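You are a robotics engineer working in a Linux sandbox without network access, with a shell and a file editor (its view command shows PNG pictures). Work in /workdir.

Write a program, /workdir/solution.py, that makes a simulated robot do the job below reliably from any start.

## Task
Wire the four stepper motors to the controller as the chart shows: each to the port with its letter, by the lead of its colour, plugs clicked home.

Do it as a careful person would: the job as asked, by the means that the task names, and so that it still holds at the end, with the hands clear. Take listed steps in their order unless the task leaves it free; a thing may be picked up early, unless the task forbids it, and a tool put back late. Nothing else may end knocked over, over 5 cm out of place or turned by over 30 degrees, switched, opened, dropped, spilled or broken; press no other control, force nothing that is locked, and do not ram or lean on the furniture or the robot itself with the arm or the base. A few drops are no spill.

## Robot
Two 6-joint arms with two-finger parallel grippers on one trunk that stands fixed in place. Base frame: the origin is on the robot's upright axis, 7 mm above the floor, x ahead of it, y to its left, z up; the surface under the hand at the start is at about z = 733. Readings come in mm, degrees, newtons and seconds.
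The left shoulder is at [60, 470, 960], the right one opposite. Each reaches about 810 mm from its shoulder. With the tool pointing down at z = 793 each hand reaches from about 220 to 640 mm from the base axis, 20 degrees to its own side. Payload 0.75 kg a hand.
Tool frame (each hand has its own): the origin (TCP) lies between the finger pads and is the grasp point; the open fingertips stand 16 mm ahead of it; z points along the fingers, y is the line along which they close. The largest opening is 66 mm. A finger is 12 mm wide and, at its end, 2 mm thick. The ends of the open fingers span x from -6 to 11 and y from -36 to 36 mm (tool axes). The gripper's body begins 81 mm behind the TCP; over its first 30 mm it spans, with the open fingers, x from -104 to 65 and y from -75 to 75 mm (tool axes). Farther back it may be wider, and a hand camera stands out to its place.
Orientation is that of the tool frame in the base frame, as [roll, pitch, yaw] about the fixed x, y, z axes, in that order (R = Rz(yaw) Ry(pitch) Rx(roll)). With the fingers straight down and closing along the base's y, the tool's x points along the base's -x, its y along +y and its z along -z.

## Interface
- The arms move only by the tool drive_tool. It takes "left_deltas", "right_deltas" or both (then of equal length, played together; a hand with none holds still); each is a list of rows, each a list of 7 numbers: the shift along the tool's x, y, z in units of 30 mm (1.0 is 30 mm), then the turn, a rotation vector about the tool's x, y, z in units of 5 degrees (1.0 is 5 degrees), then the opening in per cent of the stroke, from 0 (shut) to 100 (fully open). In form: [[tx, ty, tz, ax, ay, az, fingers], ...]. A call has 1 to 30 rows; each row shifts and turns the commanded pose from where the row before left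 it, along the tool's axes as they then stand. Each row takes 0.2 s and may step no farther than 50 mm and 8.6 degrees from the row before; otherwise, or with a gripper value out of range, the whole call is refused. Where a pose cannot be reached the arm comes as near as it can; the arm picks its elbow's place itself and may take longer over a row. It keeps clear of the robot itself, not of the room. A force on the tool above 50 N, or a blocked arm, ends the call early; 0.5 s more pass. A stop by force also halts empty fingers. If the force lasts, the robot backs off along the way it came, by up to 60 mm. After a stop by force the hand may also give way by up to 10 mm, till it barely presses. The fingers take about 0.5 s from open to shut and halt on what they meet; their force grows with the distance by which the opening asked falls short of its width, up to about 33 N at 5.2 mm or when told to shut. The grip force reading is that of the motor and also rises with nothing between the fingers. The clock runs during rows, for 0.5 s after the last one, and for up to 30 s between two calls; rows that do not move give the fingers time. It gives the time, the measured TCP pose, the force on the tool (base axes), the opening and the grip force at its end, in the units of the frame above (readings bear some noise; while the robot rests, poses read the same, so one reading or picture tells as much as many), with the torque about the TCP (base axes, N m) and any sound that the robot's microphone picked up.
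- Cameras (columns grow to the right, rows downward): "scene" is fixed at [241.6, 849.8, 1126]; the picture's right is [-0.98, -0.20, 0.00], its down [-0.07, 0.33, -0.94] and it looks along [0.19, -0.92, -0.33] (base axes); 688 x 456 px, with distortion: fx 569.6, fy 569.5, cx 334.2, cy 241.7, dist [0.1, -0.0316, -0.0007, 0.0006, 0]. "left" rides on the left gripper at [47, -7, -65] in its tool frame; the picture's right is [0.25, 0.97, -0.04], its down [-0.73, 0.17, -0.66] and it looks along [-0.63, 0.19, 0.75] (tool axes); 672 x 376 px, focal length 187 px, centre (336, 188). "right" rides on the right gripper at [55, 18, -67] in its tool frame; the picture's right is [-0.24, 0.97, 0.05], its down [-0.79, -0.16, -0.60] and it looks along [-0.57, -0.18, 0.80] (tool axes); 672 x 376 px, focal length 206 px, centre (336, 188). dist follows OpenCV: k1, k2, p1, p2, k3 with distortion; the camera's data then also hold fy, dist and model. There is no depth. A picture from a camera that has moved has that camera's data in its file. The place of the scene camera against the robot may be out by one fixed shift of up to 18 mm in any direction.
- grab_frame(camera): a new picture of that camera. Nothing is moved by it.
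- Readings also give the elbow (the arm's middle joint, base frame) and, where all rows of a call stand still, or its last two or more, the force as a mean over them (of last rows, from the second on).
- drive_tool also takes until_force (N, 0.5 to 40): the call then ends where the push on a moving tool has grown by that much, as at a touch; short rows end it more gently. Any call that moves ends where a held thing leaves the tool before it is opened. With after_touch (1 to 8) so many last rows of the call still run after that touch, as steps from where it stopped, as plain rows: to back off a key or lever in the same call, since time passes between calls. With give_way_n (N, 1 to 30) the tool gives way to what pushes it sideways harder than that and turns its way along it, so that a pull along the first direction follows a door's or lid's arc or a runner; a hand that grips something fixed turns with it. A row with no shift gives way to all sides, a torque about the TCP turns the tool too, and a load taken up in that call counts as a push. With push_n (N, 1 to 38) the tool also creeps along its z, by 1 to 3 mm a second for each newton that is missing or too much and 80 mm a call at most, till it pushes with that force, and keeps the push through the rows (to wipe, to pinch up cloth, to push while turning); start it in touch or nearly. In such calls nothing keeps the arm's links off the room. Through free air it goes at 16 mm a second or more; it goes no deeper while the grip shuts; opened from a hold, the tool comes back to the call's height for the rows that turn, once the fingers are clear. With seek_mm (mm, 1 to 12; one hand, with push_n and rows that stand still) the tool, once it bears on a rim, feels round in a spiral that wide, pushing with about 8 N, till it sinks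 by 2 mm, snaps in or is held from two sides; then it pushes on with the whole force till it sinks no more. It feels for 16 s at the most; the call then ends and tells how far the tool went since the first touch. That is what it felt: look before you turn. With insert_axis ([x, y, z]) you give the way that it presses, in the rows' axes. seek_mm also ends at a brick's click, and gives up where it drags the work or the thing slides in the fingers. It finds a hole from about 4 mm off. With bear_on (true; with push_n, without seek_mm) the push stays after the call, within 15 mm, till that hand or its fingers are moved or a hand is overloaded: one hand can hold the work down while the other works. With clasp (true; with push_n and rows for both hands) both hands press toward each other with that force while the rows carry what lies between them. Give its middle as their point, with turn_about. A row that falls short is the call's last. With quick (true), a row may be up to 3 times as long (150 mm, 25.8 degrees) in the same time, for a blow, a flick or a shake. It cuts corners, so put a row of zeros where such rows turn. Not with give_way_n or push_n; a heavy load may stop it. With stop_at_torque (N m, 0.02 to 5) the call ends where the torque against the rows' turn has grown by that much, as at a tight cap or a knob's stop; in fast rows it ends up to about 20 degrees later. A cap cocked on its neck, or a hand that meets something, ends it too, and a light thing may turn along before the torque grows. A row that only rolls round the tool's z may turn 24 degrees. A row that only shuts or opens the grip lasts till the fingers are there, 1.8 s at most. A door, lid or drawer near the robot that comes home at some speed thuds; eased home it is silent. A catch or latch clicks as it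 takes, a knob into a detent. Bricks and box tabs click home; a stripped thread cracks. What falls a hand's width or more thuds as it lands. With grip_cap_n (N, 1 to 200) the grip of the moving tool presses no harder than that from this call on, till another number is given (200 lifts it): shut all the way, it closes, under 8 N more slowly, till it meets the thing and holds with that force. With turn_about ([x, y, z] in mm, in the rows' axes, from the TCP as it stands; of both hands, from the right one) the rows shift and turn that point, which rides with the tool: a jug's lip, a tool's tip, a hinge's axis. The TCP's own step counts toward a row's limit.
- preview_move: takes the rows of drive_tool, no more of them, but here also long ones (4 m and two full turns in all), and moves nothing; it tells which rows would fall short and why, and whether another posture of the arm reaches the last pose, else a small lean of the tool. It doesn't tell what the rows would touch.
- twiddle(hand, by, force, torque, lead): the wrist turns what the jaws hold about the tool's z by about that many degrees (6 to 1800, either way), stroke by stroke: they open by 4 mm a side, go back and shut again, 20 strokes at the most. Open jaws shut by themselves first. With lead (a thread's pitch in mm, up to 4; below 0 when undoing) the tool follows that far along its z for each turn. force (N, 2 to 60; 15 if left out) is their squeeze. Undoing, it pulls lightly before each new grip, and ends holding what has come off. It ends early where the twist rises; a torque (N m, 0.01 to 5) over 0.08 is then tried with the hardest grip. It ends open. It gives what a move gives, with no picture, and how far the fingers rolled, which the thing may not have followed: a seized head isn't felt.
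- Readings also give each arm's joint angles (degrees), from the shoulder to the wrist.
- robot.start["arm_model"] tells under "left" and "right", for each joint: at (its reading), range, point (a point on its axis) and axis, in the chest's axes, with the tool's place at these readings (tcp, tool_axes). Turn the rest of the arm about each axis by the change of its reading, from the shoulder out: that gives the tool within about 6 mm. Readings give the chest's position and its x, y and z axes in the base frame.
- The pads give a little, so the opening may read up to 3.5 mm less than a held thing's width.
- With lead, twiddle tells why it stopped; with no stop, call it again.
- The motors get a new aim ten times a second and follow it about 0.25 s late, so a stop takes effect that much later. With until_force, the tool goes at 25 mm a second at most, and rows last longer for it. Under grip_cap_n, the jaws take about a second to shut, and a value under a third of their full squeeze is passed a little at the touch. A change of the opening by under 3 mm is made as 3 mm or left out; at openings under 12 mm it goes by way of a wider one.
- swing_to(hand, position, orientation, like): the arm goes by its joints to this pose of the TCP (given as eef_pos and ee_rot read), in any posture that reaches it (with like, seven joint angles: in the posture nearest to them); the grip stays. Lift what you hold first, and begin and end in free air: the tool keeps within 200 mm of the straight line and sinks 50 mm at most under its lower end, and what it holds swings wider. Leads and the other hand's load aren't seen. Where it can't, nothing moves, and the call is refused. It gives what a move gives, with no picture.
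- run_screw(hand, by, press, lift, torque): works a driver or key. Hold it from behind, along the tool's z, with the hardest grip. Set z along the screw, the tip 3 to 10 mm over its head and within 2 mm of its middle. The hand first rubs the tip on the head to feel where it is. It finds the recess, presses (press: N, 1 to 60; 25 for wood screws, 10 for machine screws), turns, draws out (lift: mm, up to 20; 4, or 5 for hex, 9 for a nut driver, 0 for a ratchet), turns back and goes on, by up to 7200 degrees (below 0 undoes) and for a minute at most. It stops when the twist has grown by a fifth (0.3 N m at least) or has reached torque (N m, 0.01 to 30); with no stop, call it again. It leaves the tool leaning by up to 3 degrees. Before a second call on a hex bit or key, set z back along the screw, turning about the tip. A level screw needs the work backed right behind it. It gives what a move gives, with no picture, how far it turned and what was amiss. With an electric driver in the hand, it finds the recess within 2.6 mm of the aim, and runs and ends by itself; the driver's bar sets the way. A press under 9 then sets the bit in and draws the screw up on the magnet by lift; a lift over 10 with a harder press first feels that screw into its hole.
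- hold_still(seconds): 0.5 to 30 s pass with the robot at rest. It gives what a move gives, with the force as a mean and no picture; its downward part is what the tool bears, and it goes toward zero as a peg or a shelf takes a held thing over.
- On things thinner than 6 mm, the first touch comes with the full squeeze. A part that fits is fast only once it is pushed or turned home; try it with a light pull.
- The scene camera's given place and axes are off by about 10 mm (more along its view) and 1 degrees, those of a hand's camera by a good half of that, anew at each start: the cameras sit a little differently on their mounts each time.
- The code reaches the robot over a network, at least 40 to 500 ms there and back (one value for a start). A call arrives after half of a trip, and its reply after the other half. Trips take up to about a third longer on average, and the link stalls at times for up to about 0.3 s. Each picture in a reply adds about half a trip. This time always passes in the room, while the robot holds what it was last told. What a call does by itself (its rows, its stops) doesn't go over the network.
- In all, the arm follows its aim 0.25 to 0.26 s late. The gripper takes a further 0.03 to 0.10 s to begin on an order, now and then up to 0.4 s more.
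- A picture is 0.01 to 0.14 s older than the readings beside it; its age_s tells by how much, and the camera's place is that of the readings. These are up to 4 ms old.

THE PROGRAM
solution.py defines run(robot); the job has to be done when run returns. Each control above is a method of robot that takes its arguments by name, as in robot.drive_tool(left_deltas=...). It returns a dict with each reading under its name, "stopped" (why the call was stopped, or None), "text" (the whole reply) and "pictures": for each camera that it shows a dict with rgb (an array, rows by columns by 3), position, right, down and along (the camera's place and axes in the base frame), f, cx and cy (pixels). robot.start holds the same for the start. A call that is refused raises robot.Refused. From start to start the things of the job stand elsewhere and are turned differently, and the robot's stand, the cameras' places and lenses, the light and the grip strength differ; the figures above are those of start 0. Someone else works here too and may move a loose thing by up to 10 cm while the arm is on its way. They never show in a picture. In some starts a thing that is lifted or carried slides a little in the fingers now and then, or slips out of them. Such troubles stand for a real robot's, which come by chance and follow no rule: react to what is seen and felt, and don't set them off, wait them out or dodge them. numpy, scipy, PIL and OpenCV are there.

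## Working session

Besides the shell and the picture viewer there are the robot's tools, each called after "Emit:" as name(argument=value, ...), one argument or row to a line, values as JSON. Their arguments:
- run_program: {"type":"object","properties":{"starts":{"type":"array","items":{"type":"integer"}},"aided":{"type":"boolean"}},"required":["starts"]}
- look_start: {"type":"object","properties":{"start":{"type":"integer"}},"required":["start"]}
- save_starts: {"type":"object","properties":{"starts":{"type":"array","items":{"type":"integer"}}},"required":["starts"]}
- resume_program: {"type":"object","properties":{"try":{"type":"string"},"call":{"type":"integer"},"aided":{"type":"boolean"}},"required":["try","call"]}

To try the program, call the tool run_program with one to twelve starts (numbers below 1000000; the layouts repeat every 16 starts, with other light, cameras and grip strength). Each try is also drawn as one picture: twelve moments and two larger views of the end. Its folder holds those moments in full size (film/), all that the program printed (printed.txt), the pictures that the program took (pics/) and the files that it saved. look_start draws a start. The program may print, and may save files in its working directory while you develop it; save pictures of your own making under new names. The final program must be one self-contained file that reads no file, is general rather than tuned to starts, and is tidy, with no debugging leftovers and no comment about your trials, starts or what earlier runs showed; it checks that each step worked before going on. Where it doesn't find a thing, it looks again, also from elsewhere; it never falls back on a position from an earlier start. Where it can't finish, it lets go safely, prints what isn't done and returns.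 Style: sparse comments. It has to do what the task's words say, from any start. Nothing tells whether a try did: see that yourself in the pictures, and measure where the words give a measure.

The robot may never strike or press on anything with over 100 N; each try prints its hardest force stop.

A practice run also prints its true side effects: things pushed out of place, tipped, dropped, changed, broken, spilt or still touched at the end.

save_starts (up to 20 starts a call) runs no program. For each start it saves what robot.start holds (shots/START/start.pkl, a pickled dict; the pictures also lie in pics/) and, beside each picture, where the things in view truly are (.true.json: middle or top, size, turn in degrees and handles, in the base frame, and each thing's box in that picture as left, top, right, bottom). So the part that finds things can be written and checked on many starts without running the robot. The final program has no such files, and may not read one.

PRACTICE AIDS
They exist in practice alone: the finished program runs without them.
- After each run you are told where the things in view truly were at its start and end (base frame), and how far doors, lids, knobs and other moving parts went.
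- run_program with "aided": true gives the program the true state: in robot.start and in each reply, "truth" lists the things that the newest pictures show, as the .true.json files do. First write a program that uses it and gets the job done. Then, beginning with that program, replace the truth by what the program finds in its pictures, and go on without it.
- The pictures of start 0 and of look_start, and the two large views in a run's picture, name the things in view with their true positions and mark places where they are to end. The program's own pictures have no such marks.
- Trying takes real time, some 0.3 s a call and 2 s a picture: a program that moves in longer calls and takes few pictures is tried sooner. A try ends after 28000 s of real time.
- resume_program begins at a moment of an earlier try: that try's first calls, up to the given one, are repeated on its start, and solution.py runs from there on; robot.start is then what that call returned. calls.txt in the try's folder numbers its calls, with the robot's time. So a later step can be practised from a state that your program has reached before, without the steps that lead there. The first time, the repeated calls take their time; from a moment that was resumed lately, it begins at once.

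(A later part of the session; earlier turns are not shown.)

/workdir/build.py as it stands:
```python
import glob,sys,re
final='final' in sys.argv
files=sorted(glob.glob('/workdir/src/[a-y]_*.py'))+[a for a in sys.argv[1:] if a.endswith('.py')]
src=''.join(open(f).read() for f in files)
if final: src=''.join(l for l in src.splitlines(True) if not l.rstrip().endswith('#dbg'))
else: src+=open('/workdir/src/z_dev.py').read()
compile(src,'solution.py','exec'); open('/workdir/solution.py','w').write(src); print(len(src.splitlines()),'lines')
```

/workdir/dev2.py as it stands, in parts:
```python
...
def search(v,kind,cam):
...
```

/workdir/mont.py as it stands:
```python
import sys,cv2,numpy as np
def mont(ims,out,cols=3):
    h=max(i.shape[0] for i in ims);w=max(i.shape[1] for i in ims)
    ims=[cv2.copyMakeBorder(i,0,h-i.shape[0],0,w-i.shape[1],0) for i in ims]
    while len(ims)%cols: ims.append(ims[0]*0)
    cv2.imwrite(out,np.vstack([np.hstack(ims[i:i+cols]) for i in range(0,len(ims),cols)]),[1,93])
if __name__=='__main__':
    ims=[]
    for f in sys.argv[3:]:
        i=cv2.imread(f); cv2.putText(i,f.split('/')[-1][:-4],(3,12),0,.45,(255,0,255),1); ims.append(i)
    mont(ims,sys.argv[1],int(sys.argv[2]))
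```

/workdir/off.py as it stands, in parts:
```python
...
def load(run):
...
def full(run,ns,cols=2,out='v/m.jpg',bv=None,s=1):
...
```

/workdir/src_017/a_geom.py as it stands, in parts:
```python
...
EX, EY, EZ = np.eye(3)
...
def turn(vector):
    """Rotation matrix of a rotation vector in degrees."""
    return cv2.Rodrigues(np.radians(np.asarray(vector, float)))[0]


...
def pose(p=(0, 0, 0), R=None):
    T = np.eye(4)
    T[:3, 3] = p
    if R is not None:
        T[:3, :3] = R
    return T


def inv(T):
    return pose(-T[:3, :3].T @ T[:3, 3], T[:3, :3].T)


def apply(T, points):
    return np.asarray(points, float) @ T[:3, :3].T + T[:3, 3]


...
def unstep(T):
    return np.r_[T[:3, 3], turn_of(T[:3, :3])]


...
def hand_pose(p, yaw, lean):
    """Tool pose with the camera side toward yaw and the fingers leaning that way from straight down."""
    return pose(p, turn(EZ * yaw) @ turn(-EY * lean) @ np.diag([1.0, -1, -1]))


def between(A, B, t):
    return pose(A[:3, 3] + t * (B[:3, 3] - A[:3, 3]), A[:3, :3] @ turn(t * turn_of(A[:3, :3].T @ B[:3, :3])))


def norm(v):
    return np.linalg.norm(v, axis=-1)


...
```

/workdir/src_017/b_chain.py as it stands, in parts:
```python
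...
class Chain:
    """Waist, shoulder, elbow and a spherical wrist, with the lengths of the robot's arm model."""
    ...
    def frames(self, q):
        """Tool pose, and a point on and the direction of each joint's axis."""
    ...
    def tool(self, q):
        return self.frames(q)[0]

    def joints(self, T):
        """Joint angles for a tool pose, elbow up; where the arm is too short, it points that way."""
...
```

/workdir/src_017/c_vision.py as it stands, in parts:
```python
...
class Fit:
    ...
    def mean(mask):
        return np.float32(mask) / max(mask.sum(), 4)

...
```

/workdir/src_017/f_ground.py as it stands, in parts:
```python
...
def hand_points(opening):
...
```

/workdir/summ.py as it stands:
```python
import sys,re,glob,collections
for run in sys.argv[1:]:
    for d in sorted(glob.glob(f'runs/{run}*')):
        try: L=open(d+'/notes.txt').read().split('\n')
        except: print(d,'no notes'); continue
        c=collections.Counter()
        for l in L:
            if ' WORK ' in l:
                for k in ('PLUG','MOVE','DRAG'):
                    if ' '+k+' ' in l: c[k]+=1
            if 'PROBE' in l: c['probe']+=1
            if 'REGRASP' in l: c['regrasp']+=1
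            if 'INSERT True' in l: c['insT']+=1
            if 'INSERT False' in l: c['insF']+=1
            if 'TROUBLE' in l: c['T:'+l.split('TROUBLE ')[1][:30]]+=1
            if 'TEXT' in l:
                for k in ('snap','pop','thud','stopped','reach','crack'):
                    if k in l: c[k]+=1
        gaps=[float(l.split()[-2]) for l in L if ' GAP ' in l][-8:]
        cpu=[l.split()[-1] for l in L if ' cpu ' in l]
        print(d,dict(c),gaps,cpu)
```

```bash
cd /workdir; python3 summ.py 018; for s in 6 8; do echo == $s; grep -E "WORK|TROUBLE|INSERT|REGRASP|PROBE [1-9]|TEXT.*(reach|pop|stop)|CORD| at " runs/018_start$s/notes.txt | cut -c1-330 | awk '/out of reach/{n++} n<7'; done
```

```text
runs/018_start11 {'MOVE': 3, 'PLUG': 8, 'snap': 8, 'probe': 8, 'insT': 8} [0.34, 0.59, 0.55, 0.06, 0.37, 0.19, 0.45, 0.45] ['24.34']
runs/018_start5 {'DRAG': 6, "T:its plug is out of the hand's ": 4, 'PLUG': 8, 'probe': 9, 'snap': 8, 'insT': 8} [0.15, 0.37, 0.16, -0.22, 0.12, 0.24, 0.29, 0.55] ['32.58']
runs/018_start6 {'MOVE': 3, 'PLUG': 9, 'probe': 8, 'snap': 8, 'insT': 8, 'DRAG': 3, 'pop': 1, "T:its plug isn't in the socket": 1, 'reach': 19, 'T:the left arm was stopped (out ': 19} [0.41, 0.87, 0.83, 0.41, -0.03, 0.3, -0.43, 0.4] ['29.57']
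runs/018_start7 {'MOVE': 1, 'PLUG': 8, 'snap': 8, 'probe': 8, 'insT': 8} [0.64, 0.73, 0.6, 0.43, 0.32, -0.15, 0.17, 0.35] ['20.15']
runs/018_start8 {'PLUG': 7, 'probe': 9, 'snap': 7, 'insT': 7, 'MOVE': 3, 'DRAG': 1, 'T:its plug has gone': 1, 'reach': 19, 'T:the left arm was stopped (out ': 19} [-1.84, 0.51, 0.53, 0.58, -1.94, 0.86, 0.56, 0.92] ['22.72']
runs/018_start9 {'DRAG': 1, 'PLUG': 8, 'probe': 10, 'snap': 8, 'insT': 8, 'MOVE': 2} [0.08, 0.07, 0.02, -0.09, 0.36, 0.0, 0.37, 0.44] ['23.3']
== 6
 125.8 #61 at red lead to X of the controller (array([488.15, 163.68, 739.57]), 84)
 125.8 #61 at red lead to X of the motors (array([ 386.92, -313.44,  739.57]), -140)
 125.8 #61 at yellow lead to Y of the controller (array([436.55, 223.49, 739.57]), 60)
 125.8 #61 at yellow lead to Y of the motors (array([ 472.02, -272.33,  739.57]), -84)
 125.8 #61 at green lead to Z of the controller (array([342.49, 246.78, 739.57]), 60)
 125.8 #61 at green lead to Z of the motors (array([ 304.37, -254.73,  739.57]), -92)
 125.8 #61 at blue lead to E of the controller (array([546.65, 165.18, 739.57]), 84)
 125.8 #61 at blue lead to E of the motors (array([ 431.7 , -305.24,  739.57]), 76)
 133.7 #64 WORK blue lead to E of the motors [ 415.31 -325.34  739.97] -145.81 MOVE right 10
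 166.2 #84 WORK blue lead to E of the motors [ 342.96 -229.32  739.97] -155.1 PLUG right 34
 213.1 #113 INSERT True 8.78 [ 38.2   35.75 103.96 -58.43  27.5  -85.37]
 227.1 #121 WORK blue lead to E of the controller [545.25 192.61 739.97] 91.11 DRAG None None
 280.9 #142 WORK blue lead to E of the controller [516.96 107.79 739.97] 56.65 DRAG None None
 305.5 #158 WORK blue lead to E of the controller [446.36  66.55 739.97] 65.67 MOVE left 5
 336.0 #179 WORK blue lead to E of the controller [479.52  64.03 739.97] 29.25 PLUG left 40
 374.6 #208 INSERT True 8.76 [ 52.11  57.01  61.81 -42.6   41.23 -96.07]
 384.3 #215 WORK yellow lead to Y of the controller [436.01 228.73 739.97] 68.25 PLUG left 40
 425.2 #244 INSERT True 8.39 [ 45.7   46.42  85.02 -57.92  29.04 -82.71]
 439.1 #252 WORK yellow lead to Y of the motors [ 461.98 -259.99  739.97] -45.92 PLUG right 40
 477.4 #281 INSERT True 8.75 [ 31.31  31.5  116.99 -94.54  21.34 -54.2 ]
 486.7 #288 WORK red lead to X of the motors [ 397.96 -330.16  739.97] -87.34 PLUG right 40
 524.0 #315 INSERT True 8.3 [ 45.6   41.61  95.2  -65.77  33.22 -75.48]
 537.4 #323 WORK red lead to X of the controller [468.88 149.9  739.97] 113.63 MOVE left 10
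 574.1 #345 WORK red lead to X of the controller [530.01 149.43 739.97] 68.84 DRAG None None
 590.0 #355 TEXT ['heard: pop']
 598.2 #361 WORK red lead to X of the controller [440.75 144.53 739.97] 62.03 PLUG left 40
 626.6 #381 WORK red lead to X of the controller [469.1  191.76 739.97] 48.62 PLUG left 40
 666.7 #411 INSERT True 8.59 [ 40.52  43.11  89.4  -46.91  25.95 -96.9 ]
 676.3 #418 WORK green lead to Z of the controller [340.54 247.77 739.97] 62.7 PLUG left 40
 718.3 #448 INSERT True 9.23 [ 48.87  50.81  75.53 -50.95  33.07 -89.11]
 732.1 #456 WORK green lead to Z of the motors [ 309.52 -270.22  739.97] -75.57 PLUG right 40
 768.5 #483 INSERT True 8.67 [ 50.33  49.19  78.92 -54.75  41.02 -85.51]
 816.5 #516 TROUBLE its plug isn't in the socket
 846.0 #536 at yellow lead to Y of the controller (array([323.14, 539.45, 739.57]), -44)
 853.3 #538 TEXT ["left hand out of reach, approached as far as the arm can: row 10 (row 10: the arm would meet the robot's body; short by 10.0 mm and 2.0 degrees)"]
 853.3 #538 TROUBLE the left arm was stopped (out of reach)
 854.3 #539 TEXT ["left hand out of reach, approached as far as the arm can: row 1 (row 1: the arm would meet the robot's body; short by 15.0 mm and 3.0 degrees)"]
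 854.3 #539 TROUBLE the left arm was stopped (out of reach)
 855.4 #540 TEXT ["left hand out of reach, approached as far as the arm can: row 1 (row 1: the arm would meet the robot's body; short by 15.0 mm and 3.0 degrees)"]
 855.4 #540 TROUBLE the left arm was stopped (out of reach)
== 8
 125.8 #61 at red lead to X of the controller (array([346.81, 321.46, 735.89]), 76)
 125.8 #61 at red lead to X of the motors (array([ 406.07, -176.4 ,  735.89]), -116)
 125.8 #61 at yellow lead to Y of the controller (array([371.8 , 323.4 , 735.89]), 140)
 125.8 #61 at yellow lead to Y of the motors (array([ 321.49, -129.82,  735.89]), -148)
 125.8 #61 at green lead to Z of the controller (array([263.4 , 340.64, 735.89]), 108)
 125.8 #61 at green lead to Z of the motors (array([ 255.17, -151.77,  735.89]), -100)
 125.8 #61 at blue lead to E of the controller (array([433.49, 381.55, 735.89]), 116)
 125.8 #61 at blue lead to E of the motors (array([ 488.32, -114.09,  735.89]), -76)
 131.6 #63 WORK blue lead to E of the controller [433.13 380.9  736.21] 118.1 PLUG left 34
 174.1 #92 INSERT True 8.54 [  44.27   44.33   86.83  -46.46   29.51 -108.6 ]
 190.3 #102 WORK blue lead to E of the motors [ 529.78 -236.51  736.21] -75.04 MOVE right 25
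 232.3 #123 WORK blue lead to E of the motors [391.83 -64.84 736.21] -21.44 PLUG right 40
 277.5 #159 PROBE 1 [ 0.  -2.5] [-1.02  1.67 -5.52] [-1.    1.3  -8.15]
 293.7 #171 PROBE 2 [0.   2.25] [0.61 0.58 1.36] [4.82 0.24 1.16]
 299.7 #174 INSERT True 7.85 [ 49.65  48.71  85.3  -74.03  37.8  -69.79]
 312.5 #182 WORK red lead to X of the controller [343.3  327.28 736.21] 84.54 PLUG left 40
 352.7 #211 INSERT True 7.52 [  31.81   35.16  112.16 -105.7    16.67  -58.13]
 365.7 #219 WORK red lead to X of the motors [ 394.96 -144.26  736.21] -88.34 PLUG right 34
 406.4 #248 INSERT True 8.27 [  50.78   57.21   59.63  -35.75   48.37 -107.57]
 419.6 #256 WORK yellow lead to Y of the controller [372.38 322.62 736.21] 140.02 PLUG left 40
 463.9 #285 INSERT True 8.05 [ 37.03  37.66 106.37 -91.55  19.38 -69.35]
 477.4 #293 WORK yellow lead to Y of the motors [ 307.79 -136.77  736.21] -158.99 PLUG right 40
 521.9 #322 INSERT True 8.55 [ 41.39  41.22  96.9  -68.74  26.76 -78.31]
 532.2 #329 WORK green lead to Z of the motors [ 259.37 -153.36  736.21] -94.65 DRAG None None
 558.8 #345 WORK green lead to Z of the motors [ 307.93 -125.77  736.21] -93.63 MOVE right 25
 588.6 #366 WORK green lead to Z of the motors [348.69 -82.53 736.21] -49.61 PLUG left 40
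 634.4 #397 INSERT True 9.26 [  54.91   59.84   57.63  -48.02   44.67 -102.24]
 645.4 #404 WORK green lead to Z of the controller [242.01 419.21 736.21] 117.21 MOVE left 20
 650.7 #406 TROUBLE its plug has gone
 654.9 #407 TEXT ["left hand out of reach, approached as far as the arm can: row 15 (row 15: the arm would meet the robot's body; short by 5.0 mm and 6.0 degrees)"]
 654.9 #407 TROUBLE the left arm was stopped (out of reach)
 655.8 #408 TEXT ["left hand out of reach, approached as far as the arm can: row 1 (row 1: the arm would meet the robot's body; short by 16.0 mm and 8.0 degrees)"]
 655.8 #408 TROUBLE the left arm was stopped (out of reach)
 656.7 #409 TEXT ["left hand out of reach, approached as far as the arm can: row 1 (row 1: the arm would meet the robot's body; short by 14.0 mm and 8.0 degrees)"]
 656.7 #409 TROUBLE the left arm was stopped (out of reach)
```

```bash
cd /workdir && cat > t20.py << 'EOF'
from off import *
run=sys.argv[1]; a,c=map(int,sys.argv[2].split('-'))
b,V=load('runs/'+run)
for m in b.log['moves']:
    if a<=m['n']<=c:
        ch=b.arms[m['hand']].chain; T,pts,_=ch.frames(m['q'])
        print(m['n'],m['hand'],'q',m['q'].round(0),'aim q',ch.joints(m['aim']).round(0),'tool',T[:3,3].round(0),'aim',m['aim'][:3,3].round(0),'z',T[:3,2].round(2),'x',T[:3,0].round(2),'elbow',pts[2].round(0),'wrist',pts[3].round(0))
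print(ch.shoulder,ch.range.T,ch.upper,ch.fore,ch.hand,ch.crank)
EOF
python3 t20.py 018_start6 534-541; python3 t20.py 018_start8 401-410
```

```text
535 right q [  37.   -3.  124.  -14.   49. -134.] aim q [  37.   -4.  124.  -14.   50. -134.] tool [ 353. -294.  919.] aim [ 351. -295.  923.] z [ 0.26 -0.03 -0.96] x [ 0.96 -0.01  0.26] elbow [  94. -445. 1263.] wrist [ 301. -289. 1112.]
537 right q [ 30. -21. 123. -11.  81. -76.] aim q [ 31. -21. 122. -12.  82. -75.] tool [ 280. -386. 1003.] aim [ 282. -385. 1010.] z [ 0.06 -0.18 -0.98] x [ 0.31 -0.93  0.19] elbow [  14. -497. 1261.] wrist [ 268. -349. 1199.]
538 left q [  -4.  -37.  160.   -9.   34. -147.] aim q [  -9.  -35.  161.   -8.   30. -155.] tool [256. 503. 890.] aim [254. 514. 880.] z [ 0.39  0.12 -0.91] x [0.78 0.49 0.4 ] elbow [ -73.  460. 1235.] wrist [ 178.  479. 1072.]
539 left q [  -4.  -37.  160.   -9.   34. -147.] aim q [  -9.  -35.  161.   -8.   30. -155.] tool [256. 503. 890.] aim [254. 514. 880.] z [ 0.39  0.12 -0.91] x [0.78 0.49 0.4 ] elbow [ -73.  460. 1235.] wrist [ 178.  479. 1072.]
540 left q [  -4.  -37.  160.   -9.   34. -147.] aim q [  -9.  -35.  161.   -8.   30. -155.] tool [256. 503. 890.] aim [254. 514. 880.] z [ 0.39  0.12 -0.91] x [0.78 0.49 0.4 ] elbow [ -73.  460. 1235.] wrist [ 178.  479. 1072.]
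541 left q [  -4.  -37.  160.   -9.   34. -147.] aim q [  -9.  -35.  161.   -8.   30. -155.] tool [256. 503. 890.] aim [254. 514. 880.] z [ 0.39  0.12 -0.91] x [0.78 0.49 0.4 ] elbow [ -73.  460. 1235.] wrist [ 178.  479. 1072.]
[ 60. 470. 960.] [[-175. -104.    2. -175. -105. -175.]
 [ 175.   70.  178.  175.  126.  175.]] 305.8571398545406 299.98314952676924 199.75632655813436 11.224603534103203
402 left q [  57.   47.   60.  -44.   53. -107.] aim q [  57.   45.   60.  -44.   53. -107.] tool [499.   9. 884.] aim [498.   5. 904.] z [ 0.69 -0.02 -0.73] x [ 0.73 -0.07  0.68] elbow [ 204.  252. 1119.] wrist [ 362.   13. 1029.]
403 left q [ 74. -18. 150. -36.  52. -67.] aim q [ 74. -18. 150. -35.  52. -67.] tool [204. 307. 888.] aim [200. 309. 885.] z [ 0.46  0.09 -0.88] x [0.85 0.25 0.46] elbow [  50.  504. 1264.] wrist [ 113.  289. 1064.]
405 left q [ 15. -21. 150.  22.  39. -69.] aim q [ 14. -20. 151.  21.  38. -68.] tool [269. 368. 882.] aim [266. 371. 877.] z [ 0.17 -0.28 -0.95] x [-0.35  0.88 -0.32] elbow [  12.  483. 1262.] wrist [ 235.  424. 1070.]
407 left q [ 67. -37. 161. -32.  55. -73.] aim q [ 72. -38. 163. -33.  57. -73.] tool [193. 383. 888.] aim [183. 389. 884.] z [ 0.44  0.09 -0.89] x [0.83 0.34 0.44] elbow [   7.  593. 1235.] wrist [ 105.  365. 1067.]
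408 left q [ 67. -38. 161. -32.  55. -73.] aim q [ 72. -36. 163. -33.  57. -74.] tool [193. 384. 889.] aim [182. 391. 880.] z [ 0.44  0.09 -0.89] x [0.83 0.34 0.44] elbow [   6.  595. 1234.] wrist [ 105.  366. 1067.]
409 left q [ 67. -38. 161. -32.  55. -73.] aim q [ 72. -36. 163. -33.  57. -74.] tool [192. 384. 888.] aim [182. 391. 880.] z [ 0.44  0.09 -0.89] x [0.83 0.34 0.44] elbow [   6.  595. 1234.] wrist [ 105.  366. 1067.]
410 left q [ 67. -38. 161. -32.  55. -73.] aim q [ 72. -36. 163. -33.  57. -74.] tool [192. 384. 888.] aim [182. 391. 880.] z [ 0.44  0.09 -0.89] x [0.83 0.34 0.44] elbow [   6.  595. 1234.] wrist [ 105.  366. 1067.]
[ 60. 470. 960.] [[-175. -104.    2. -175. -105. -175.]
 [ 175.   70.  178.  175.  126.  175.]] 305.8290045106905 300.05684461448305 199.75680213699863 11.225595208135196
```

View /workdir/runs/018_start8/film.png

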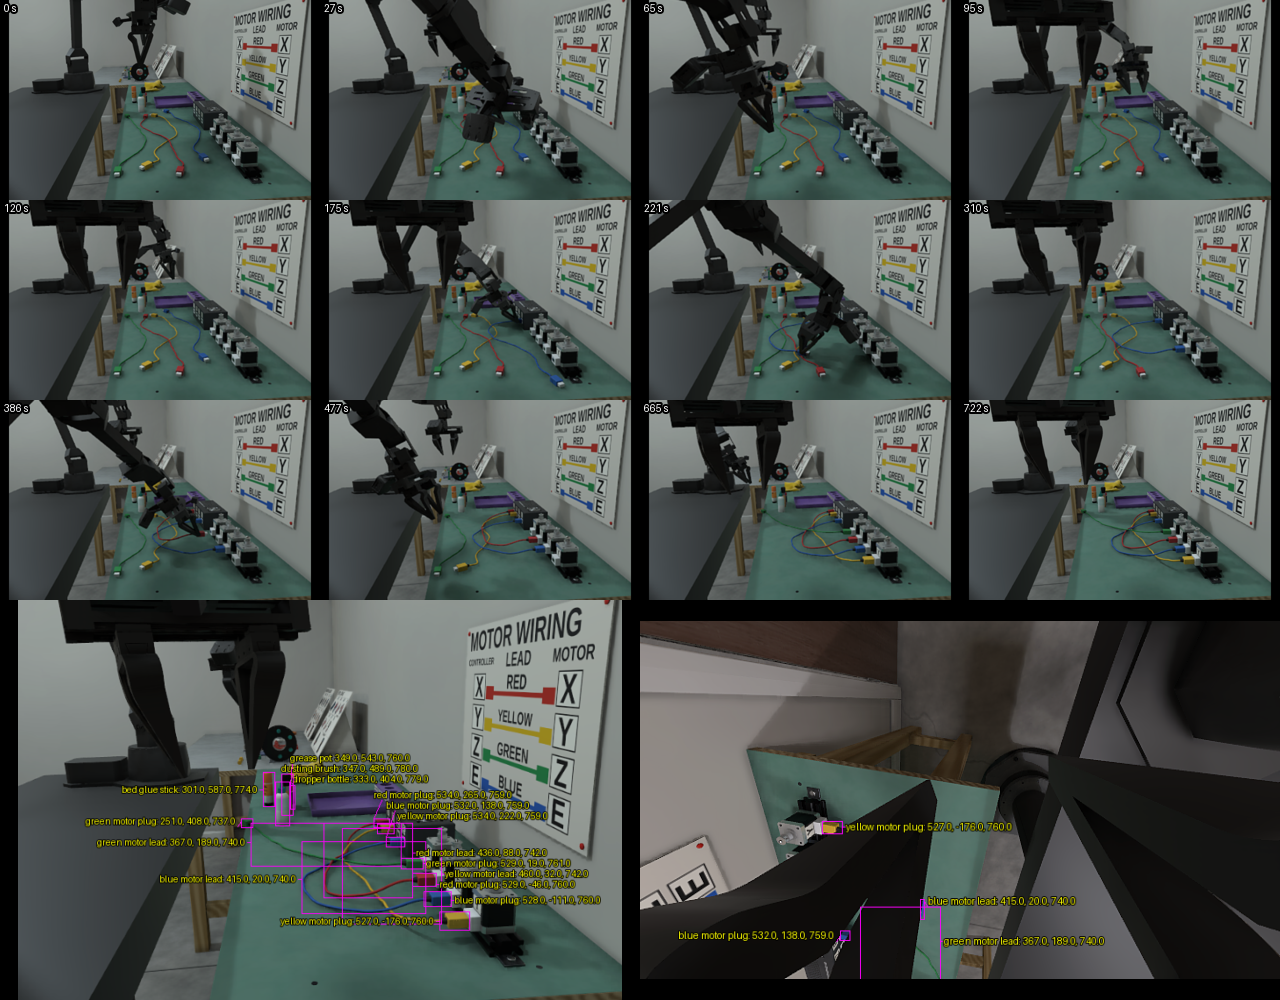

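```bash
cd /workdir && cat src/a_geom.py src/b_chain.py > solution.py && cat >> solution.py << 'EOF'

import pickle
def run(robot):
    out=[]
    rng=np.random.default_rng(0)
    ch=Chain(robot.start["arm_model"]["left"], np.round(robot.start["chest position"]))
    r=robot.start
    S=pose(r["left_eef_pos"], Rotation.from_euler("xyz", r["left_ee_rot"], degrees=True).as_matrix())
    for n in range(260):
        az=rng.uniform(-75,20); z=rng.choice([750,790,830,890,930]); yaw=rng.uniform(-140,140)+az; lean=rng.uniform(-20,45)
        d=turn(EZ*az)[:,0]
        A=hand_pose(np.r_[(ch.shoulder+d*380)[:2],z],yaw,lean); B=hand_pose(np.r_[(ch.shoulder+d*110)[:2],z],yaw,lean)
        qs,qa=ch.joints(S),ch.joints(A)
        poses=[ch.tool(qs+(qa-qs)*t) for t in (.33,.67,1)]+[between(A,B,(k+1)/27) for k in range(27)]
        rows=[];P=S
        for T in poses:
            rows.append([*(unstep(inv(P)@T)/[30,30,30,5,5,5]).tolist(),100]);P=T
        try: t=robot.preview_move(left_deltas=rows)["text"]
        except robot.Refused as e: t="REFUSED "+str(e)
        out.append((poses,t))
        if n<3: print(t[:600])
    pickle.dump((robot.start["arm_model"],out),open("prev.pkl","wb"))
    raise RuntimeError("exploration only")
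EOF
python3 - << 'EOF'
from off import *
full('runs/018_start8',[404,406],cols=2)
EOF
```

```text
(no output)
```

Emit:
run_program(
  starts=[8],
  aided=true,
)

```text
start 8: the program crashed; ended at 61 s after 260 calls; force stops 0; side effects: none; picture: runs/019_start8/film.png
truly, at the start (base frame, mm): green motor lead middle [305.0, 90.0, 733.0]; green motor plug middle [269.0, 329.0, 737.0], turned 20.0 degrees; green motor plug middle [257.0, -143.0, 737.0], turned 176.0 degrees; yellow motor lead middle [408.0, 90.0, 733.0]; yellow motor plug middle [384.0, 312.0, 737.0], turned 49.0 degrees; yellow motor plug middle [330.0, -126.0, 737.0], turned 128.0 degrees; blue motor lead middle [495.0, 132.0, 733.0]; blue motor plug middle [442.0, 368.0, 737.0], turned 27.0 degrees; blue motor plug middle [484.0, -106.0, 737.0], turned -166.0 degrees; red motor lead middle [379.0, 72.0, 734.0]; red motor plug middle [347.0, 308.0, 737.0], turned -12.0 degrees; red motor plug middle [409.0, -168.0, 737.0], turned 159.0 degrees; dropper bottle middle [333.0, 404.0, 779.0], turned -137.0 degrees; dusting brush middle [347.0, 489.0, 780.0], turned -51.0 degrees; grease pot middle [349.0, 543.0, 760.0], turned -127.0 degrees
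truly, at the end (base frame, mm): green motor lead middle [305.0, 90.0, 733.0]; green motor plug middle [269.0, 329.0, 737.0], turned 20.0 degrees; green motor plug middle [257.0, -143.0, 737.0], turned 176.0 degrees; yellow motor lead middle [408.0, 90.0, 733.0]; yellow motor plug middle [384.0, 312.0, 737.0], turned 49.0 degrees; yellow motor plug middle [330.0, -126.0, 737.0], turned 128.0 degrees; blue motor lead middle [495.0, 132.0, 733.0]; blue motor plug middle [442.0, 368.0, 737.0], turned 27.0 degrees; blue motor plug middle [484.0, -106.0, 737.0], turned -166.0 degrees; red motor lead middle [379.0, 72.0, 734.0]; red motor plug middle [347.0, 308.0, 737.0], turned -12.0 degrees; red motor plug middle [409.0, -168.0, 737.0], turned 159.0 degrees; dropper bottle middle [333.0, 404.0, 779.0], turned -137.0 degrees; dusting brush middle [347.0, 489.0, 780.0], turned -51.0 degrees; grease pot middle [349.0, 543.0, 760.0], turned -127.0 degrees
left hand would fall short: row 24, 25, 26, 27, 28, 29, 30 (row 24: the arm would meet the robot's body; short by 10.0 mm and 0.0 degrees; no clear posture reaches the last pose from here)
left hand would fall short: row 25, 26, 27, 28, 29, 30 (row 25: the arm would meet the robot's body; short by 8.0 mm and 0.0 degrees; no clear posture reaches the last pose from here)
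left hand would fall short: row 28, 29, 30 (row 28: the arm would meet the robot's body; short by 11.0 mm and 0.0 degrees; no clear posture reaches the last pose from here)
Traceback (most recent call last):
  File "solution.py", line 179, in run
    raise RuntimeError("exploration only")
RuntimeError: exploration only
```

View /workdir/v/m.jpg

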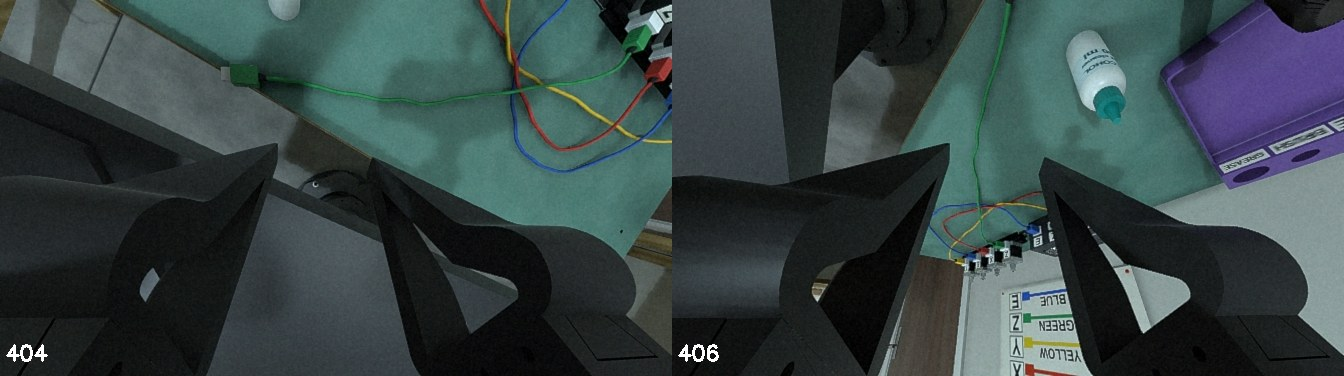

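```bash
cd /workdir && python3 build.py && cat > t21.py << 'EOF'
from off import *
am,out=pickle.load(open('runs/019_start8/prev.pkl','rb')); ch=Chain(am['left'],[0,0,960]); H=hand_points(66)
R=[]
for poses,t in out:
    m=re.search(r'row (\d+): (.*?);',t)
    if not m: k=None
    else: k=int(m[1])-1
    why=m[2] if m else t[:40]
    T=poses[k if k is not None else -1]; q=ch.joints(T); p=apply(T,H)-ch.shoulder
    r=norm(p[:,:2]); 
    R.append((why,k,q[2],q[1],r.min(),T[2,3],apply(T,H)[:,0].min(), p[r.argmin(),2]))
import collections
print(collections.Counter(r[0] for r in R))
B=[r for r in R if 'body' in r[0]]
for z in (750,790,830,890,930):
    a=np.array([r[1:] for r in B if abs(r[5]-z)<1],float)
    print(z,len(a))
    a=a[np.argsort(a[:,1])]
    print(a[[0,1,2,3,4,len(a)//4,len(a)//2,3*len(a)//4,-1]].round(0))
EOF
python3 t21.py
```

```text
1689 lines
Counter({"the arm would meet the robot's body": 234, 'every row is in reach': 25, 'joint 6 at its end (1 is at the shoulder)': 1})
750 39
[[   2.  102.   36.  322.  750.  125. -135.]
 [   2.  108.   34.  310.  750.  107. -125.]
 [   2.  113.   30.  306.  750.   93. -128.]
 [   2.  115.   31.  302.  750.  130. -143.]
 [   2.  115.   29.  300.  750.   78. -131.]
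 [  15.  130.   24.  175.  750.  164.  -65.]
 [  22.  149.   27.  107.  750.  160. -130.]
 [  15.  155.   30.  123.  750.  161. -124.]
 [  14.  161.   21.  101.  750.  160. -174.]]
790 59
[[   2.  108.   34.  308.  790.  139.  -92.]
 [   2.  110.   26.  309.  790.  151.  -86.]
 [   2.  124.   24.  278.  790.  141.  -64.]
 [   2.  130.   25.  257.  790.  113.  -84.]
 [  17.  133.   18.  175.  790.  151. -113.]
 [  25.  144.   15.  110.  790.  157.  -83.]
 [  22.  153.    2.  109.  790.  135.  -85.]
 [  14.  156.    4.  108.  790.  152. -109.]
 [  13.  163.   15.  113.  790.  166. -164.]]
830 54
[[   2.  101.   27.  324.  830.   70.  -54.]
 [   2.  110.   26.  306.  830.   25.  -49.]
 [   2.  114.   19.  302.  830.   85.  -61.]
 [   2.  118.   15.  251.  830.  122.  -31.]
 [   2.  121.   15.  284.  830.  136.  -52.]
 [  22.  149.   -7.   85.  830.  137.    1.]
 [  22.  154.    2.  100.  830.   84.  -64.]
 [  20.  158.  -10.  104.  830.   28.   -7.]
 [  14.  164.   -5.  100.  830.  159. -114.]]
890 55
[[ 27. 140.  -1.  96. 890.  97. -76.]
 [ 26. 144. -13.  91. 890. 108.  12.]
 [ 27. 145. -12.  85. 890. 110.  15.]
 [ 27. 146. -13.  83. 890. 129. -13.]
 [ 26. 147. -15.  84. 890.  79. -13.]
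 [ 26. 153. -29.  67. 890. 109.  15.]
 [ 27. 156. -37.  55. 890. 113.  10.]
 [ 28. 160. -45.  47. 890.  58.  75.]
 [ 18. 164. -27.  80. 890. 137.  16.]]
930 27
[[ 29. 148. -19.  53. 930. 112.  25.]
 [ 29. 150. -39.  41. 930.  68.  30.]
 [ 29. 151. -29.  42. 930. 100.  27.]
 [ 29. 151. -41.  38. 930.  63.  55.]
 [ 29. 151. -44.  36. 930.  85.  54.]
 [ 29. 152. -46.  34. 930.  83.  53.]
 [ 28. 155. -49.  31. 930.  91.  38.]
 [ 27. 157. -33.  40. 930.  96.  23.]
 [ 25. 163. -57.  22. 930.  -7.  74.]]
```

```bash
cd /workdir && cat > t21.py << 'EOF'
from off import *
am,out=pickle.load(open('runs/019_start8/prev.pkl','rb')); ch=Chain(am['left'],[0,0,960]); H=hand_points(66)
R=[];OK=[]
PT=np.array([(-107,0,-105),(0,0,-100),(0,0,16),(65,0,-80)])
def feat(T):
    q=ch.joints(T); p=apply(T,PT); r=norm((p-ch.shoulder)[:,:2]); h=apply(T,H); lo=h[h[:,2]<830]
    return np.r_[q[2],q[4],r,p[0,2],p[1,2],p[:,0],lo[:,0].min() if len(lo) else 999,T[2,3]]
for poses,t in out:
    m=re.search(r'row (\d+): (.*?);',t)
    k=int(m[1])-1 if m else 30
    if m and 'body' in m[2] and k>2: R.append(feat(poses[k]))
    OK+=[feat(T) for T in poses[2:k]]
R=np.array(R);OK=np.array(OK)
print('q2 q4 rtail rbody rtip rcam ztail zbody xtail xbody xtip xcam minx z')
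for q2,rt,rb in ((156,120,170),(154,120,175),(152,120,170),(157,125,180)):
  bad=lambda F:(F[:,0]>q2)|(F[:,2]<rt)|(F[:,3]<rb)
  print(q2,rt,rb,(~bad(R)).sum(),len(R),bad(OK).mean())
A=R[~bad(R)];print(A[np.argsort(A[:,-1])].round(0))
EOF
python3 t21.py
```

```text
q2 q4 rtail rbody rtip rcam ztail zbody xtail xbody xtip xcam minx z
156 120 170 76 215 0.12293942403177756
154 120 175 55 215 0.13902681231380337
152 120 170 45 215 0.14796425024826215
157 125 180 65 215 0.14220456802383316
[[130.  44. 188. 279. 245. 332. 883. 845. 206. 244. 230. 264. 164. 750.]
 [142.  46. 277. 206. 165. 166. 775. 832. 272. 243. 223. 223. 162. 750.]
 [139.  51. 267. 221. 199. 201. 753. 823. 233. 243. 254. 251. 170. 750.]
 [135.  31. 238. 278. 269. 315. 871. 849. 100. 204. 186. 265. 168. 750.]
 [155.  46. 175. 205. 258. 243. 749. 821. 184. 249. 316. 299. 161. 750.]
 [155.  20. 207. 186. 191. 202. 821. 846. 222. 244. 251. 258. 168. 750.]
 [157.  21. 136. 212. 256. 273. 799. 840. 192. 270. 309. 323. 170. 750.]
 [129.  27. 296. 335. 364. 374. 796. 839. 288. 247. 226. 220. 165. 750.]
 [138.  21. 223. 276. 281. 323. 848. 850.  95. 201. 208. 266. 121. 750.]
 [150.  18. 195. 223. 243. 263. 817. 845. 184. 265. 294. 319. 162. 750.]
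 [152.  21. 259. 196. 189. 179. 836. 849. 246. 242. 241. 239. 168. 750.]
 [153.  17. 183. 213. 233. 254. 817. 845. 186. 263. 290. 314. 164. 750.]
 [125.  34. 408. 325. 319. 283. 847. 850. 335. 231. 222. 166. 151. 750.]
 [144.  38. 241. 242. 264. 262. 772. 831. 288. 245. 212. 214. 159. 750.]
 [120.  39. 426. 340. 328. 294. 839. 849. 333. 231. 216. 167. 149. 750.]
 [152.  21. 222. 199. 200. 208. 879. 847. 282. 239. 251. 215. 163. 750.]
 [155.  21. 209. 186. 191. 201. 818. 845. 246. 246. 246. 246. 173. 750.]
 [135.  23. 258. 310. 345. 356. 796. 839. 177. 275. 326. 341. 165. 750.]
 [147.  19. 241. 228. 230. 245. 842. 849. 297. 243. 236. 209. 165. 750.]
 [154.  13. 129. 198. 200. 253. 852. 850. 143. 246. 249. 309. 177. 750.]
 [152.  34. 224. 184. 181. 182. 788. 837. 272. 243. 225. 222. 162. 750.]
 [153.  18. 180. 194. 189. 226. 866. 849. 235. 244. 243. 250. 170. 750.]
 [145.  23. 284. 234. 229. 224. 838. 849. 197. 239. 246. 266. 163. 750.]
 [156.  11. 168. 185. 191. 223. 843. 849. 201. 245. 250. 273. 168. 750.]
 [149.  43. 222. 185. 181. 180. 761. 826. 275. 244. 216. 220. 160. 750.]
 [146.  43. 253. 193. 168. 168. 774. 832. 262. 242. 228. 228. 164. 750.]
 [156.  27. 202. 180. 180. 195. 909. 889. 224. 240. 237. 249. 177. 790.]
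 [136.  55. 318. 238. 195. 190. 826. 876. 249. 234. 224. 223. 163. 790.]
 [144.  57. 261. 187. 134. 141. 801. 866. 297. 242. 193. 201. 161. 790.]
 [155.  28. 169. 183. 180. 217. 903. 890. 226. 227. 227. 228. 166. 790.]
 [137.  43. 275. 292. 325. 319. 800. 866. 183. 261. 330. 318. 163. 790.]
 [138.  44. 172. 251. 227. 302. 918. 887. 124. 221. 193. 276. 168. 790.]
 [146.  39. 270. 219. 209. 207. 851. 884. 182. 222. 238. 248. 155. 790.]
 [156.  45. 185. 191. 226. 216. 793. 863. 244. 243. 242. 242. 170. 790.]
 [141.  57. 263. 219. 199. 201. 790. 861. 320. 257. 194. 210. 168. 790.]
 [153.  29. 225. 198. 201. 205. 918. 887. 281. 218. 236. 183. 158. 790.]
 [138.  33. 288. 269. 270. 278. 876. 889. 127. 215. 230. 270. 167. 790.]
 [153.  33. 173. 188. 179. 219. 916. 888. 153. 231. 212. 275. 167. 790.]
 [150.  44. 244. 186. 169. 167. 831. 878. 245. 235. 228. 227. 164. 790.]
 [133.  55. 330. 260. 226. 222. 827. 876. 331. 236. 178. 170. 170. 790.]
 [156.  26. 218. 181. 180. 187. 884. 890. 194. 227. 230. 247. 163. 790.]
 [144.  55. 255. 198. 167. 171. 800. 866. 315. 250. 192. 202. 165. 790.]
 [144.  36. 269. 233. 230. 232. 857. 885. 313. 233. 204. 179. 167. 790.]
 [142.  24. 216. 264. 283. 310. 865. 887.  86. 190. 219. 257. 169. 790.]
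 [155.  40. 204. 182. 193. 193. 819. 873. 179. 221. 251. 251. 153. 790.]
 [152.  43. 231. 180. 170. 170. 829. 877. 212. 222. 228. 229. 152. 790.]
 [144.  55. 275. 195. 144. 145. 815. 872. 297. 243. 203. 204. 165. 790.]
 [148.  35. 294. 211. 198. 172. 875. 889. 233. 225. 223. 220. 162. 790.]
 [156.  28. 217. 181. 180. 187. 874. 888. 262. 239. 235. 225. 175. 790.]
 [155.  28. 183. 183. 180. 210. 908. 889. 234. 237. 236. 238. 173. 790.]
 [140.  41. 266. 271. 294. 293. 815. 872. 189. 263. 318. 316. 167. 790.]
 [132.  67. 313. 259. 227. 231. 840. 906. 154. 192. 226. 220. 175. 830.]
 [154.  47. 198. 192. 214. 212. 852. 911. 258. 227. 204. 205. 166. 830.]
 [154.  51. 204. 182. 193. 191. 850. 910. 196. 228. 253. 251. 205. 830.]
 [144.  56. 255. 217. 210. 210. 849. 910. 312. 250. 202. 206. 172. 830.]
 [146.  53. 274. 201. 177. 168. 886. 922. 326. 233. 192. 170. 172. 830.]
 [140.  70. 272. 202. 143. 156. 831. 902. 327. 262. 197. 213. 172. 830.]
 [150.  60. 224. 182. 171. 170. 835. 904. 278. 240. 204. 212. 170. 830.]
 [153.  31. 276. 203. 223. 176. 960. 926. 202. 212. 209. 217. 168. 830.]
 [150.  39. 195. 200. 200. 229. 937. 930. 252. 212. 213. 188. 170. 830.]
 [150.  52. 238. 190. 180. 180. 868. 917. 143. 189. 216. 221. 170. 830.]
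 [124.  48. 384. 325. 319. 301. 923. 929. 134. 200. 208. 242. 170. 830.]
 [155.  17. 148. 225. 277. 285. 867. 917.  84. 162. 210. 217. 170. 830.]
 [154.  39. 199. 184. 191. 205. 902. 926.  86. 175. 203. 234. 171. 830.]
 [140.  83. 262. 188. 122. 136. 892. 962. 189. 174. 160. 163. 999. 890.]]
```

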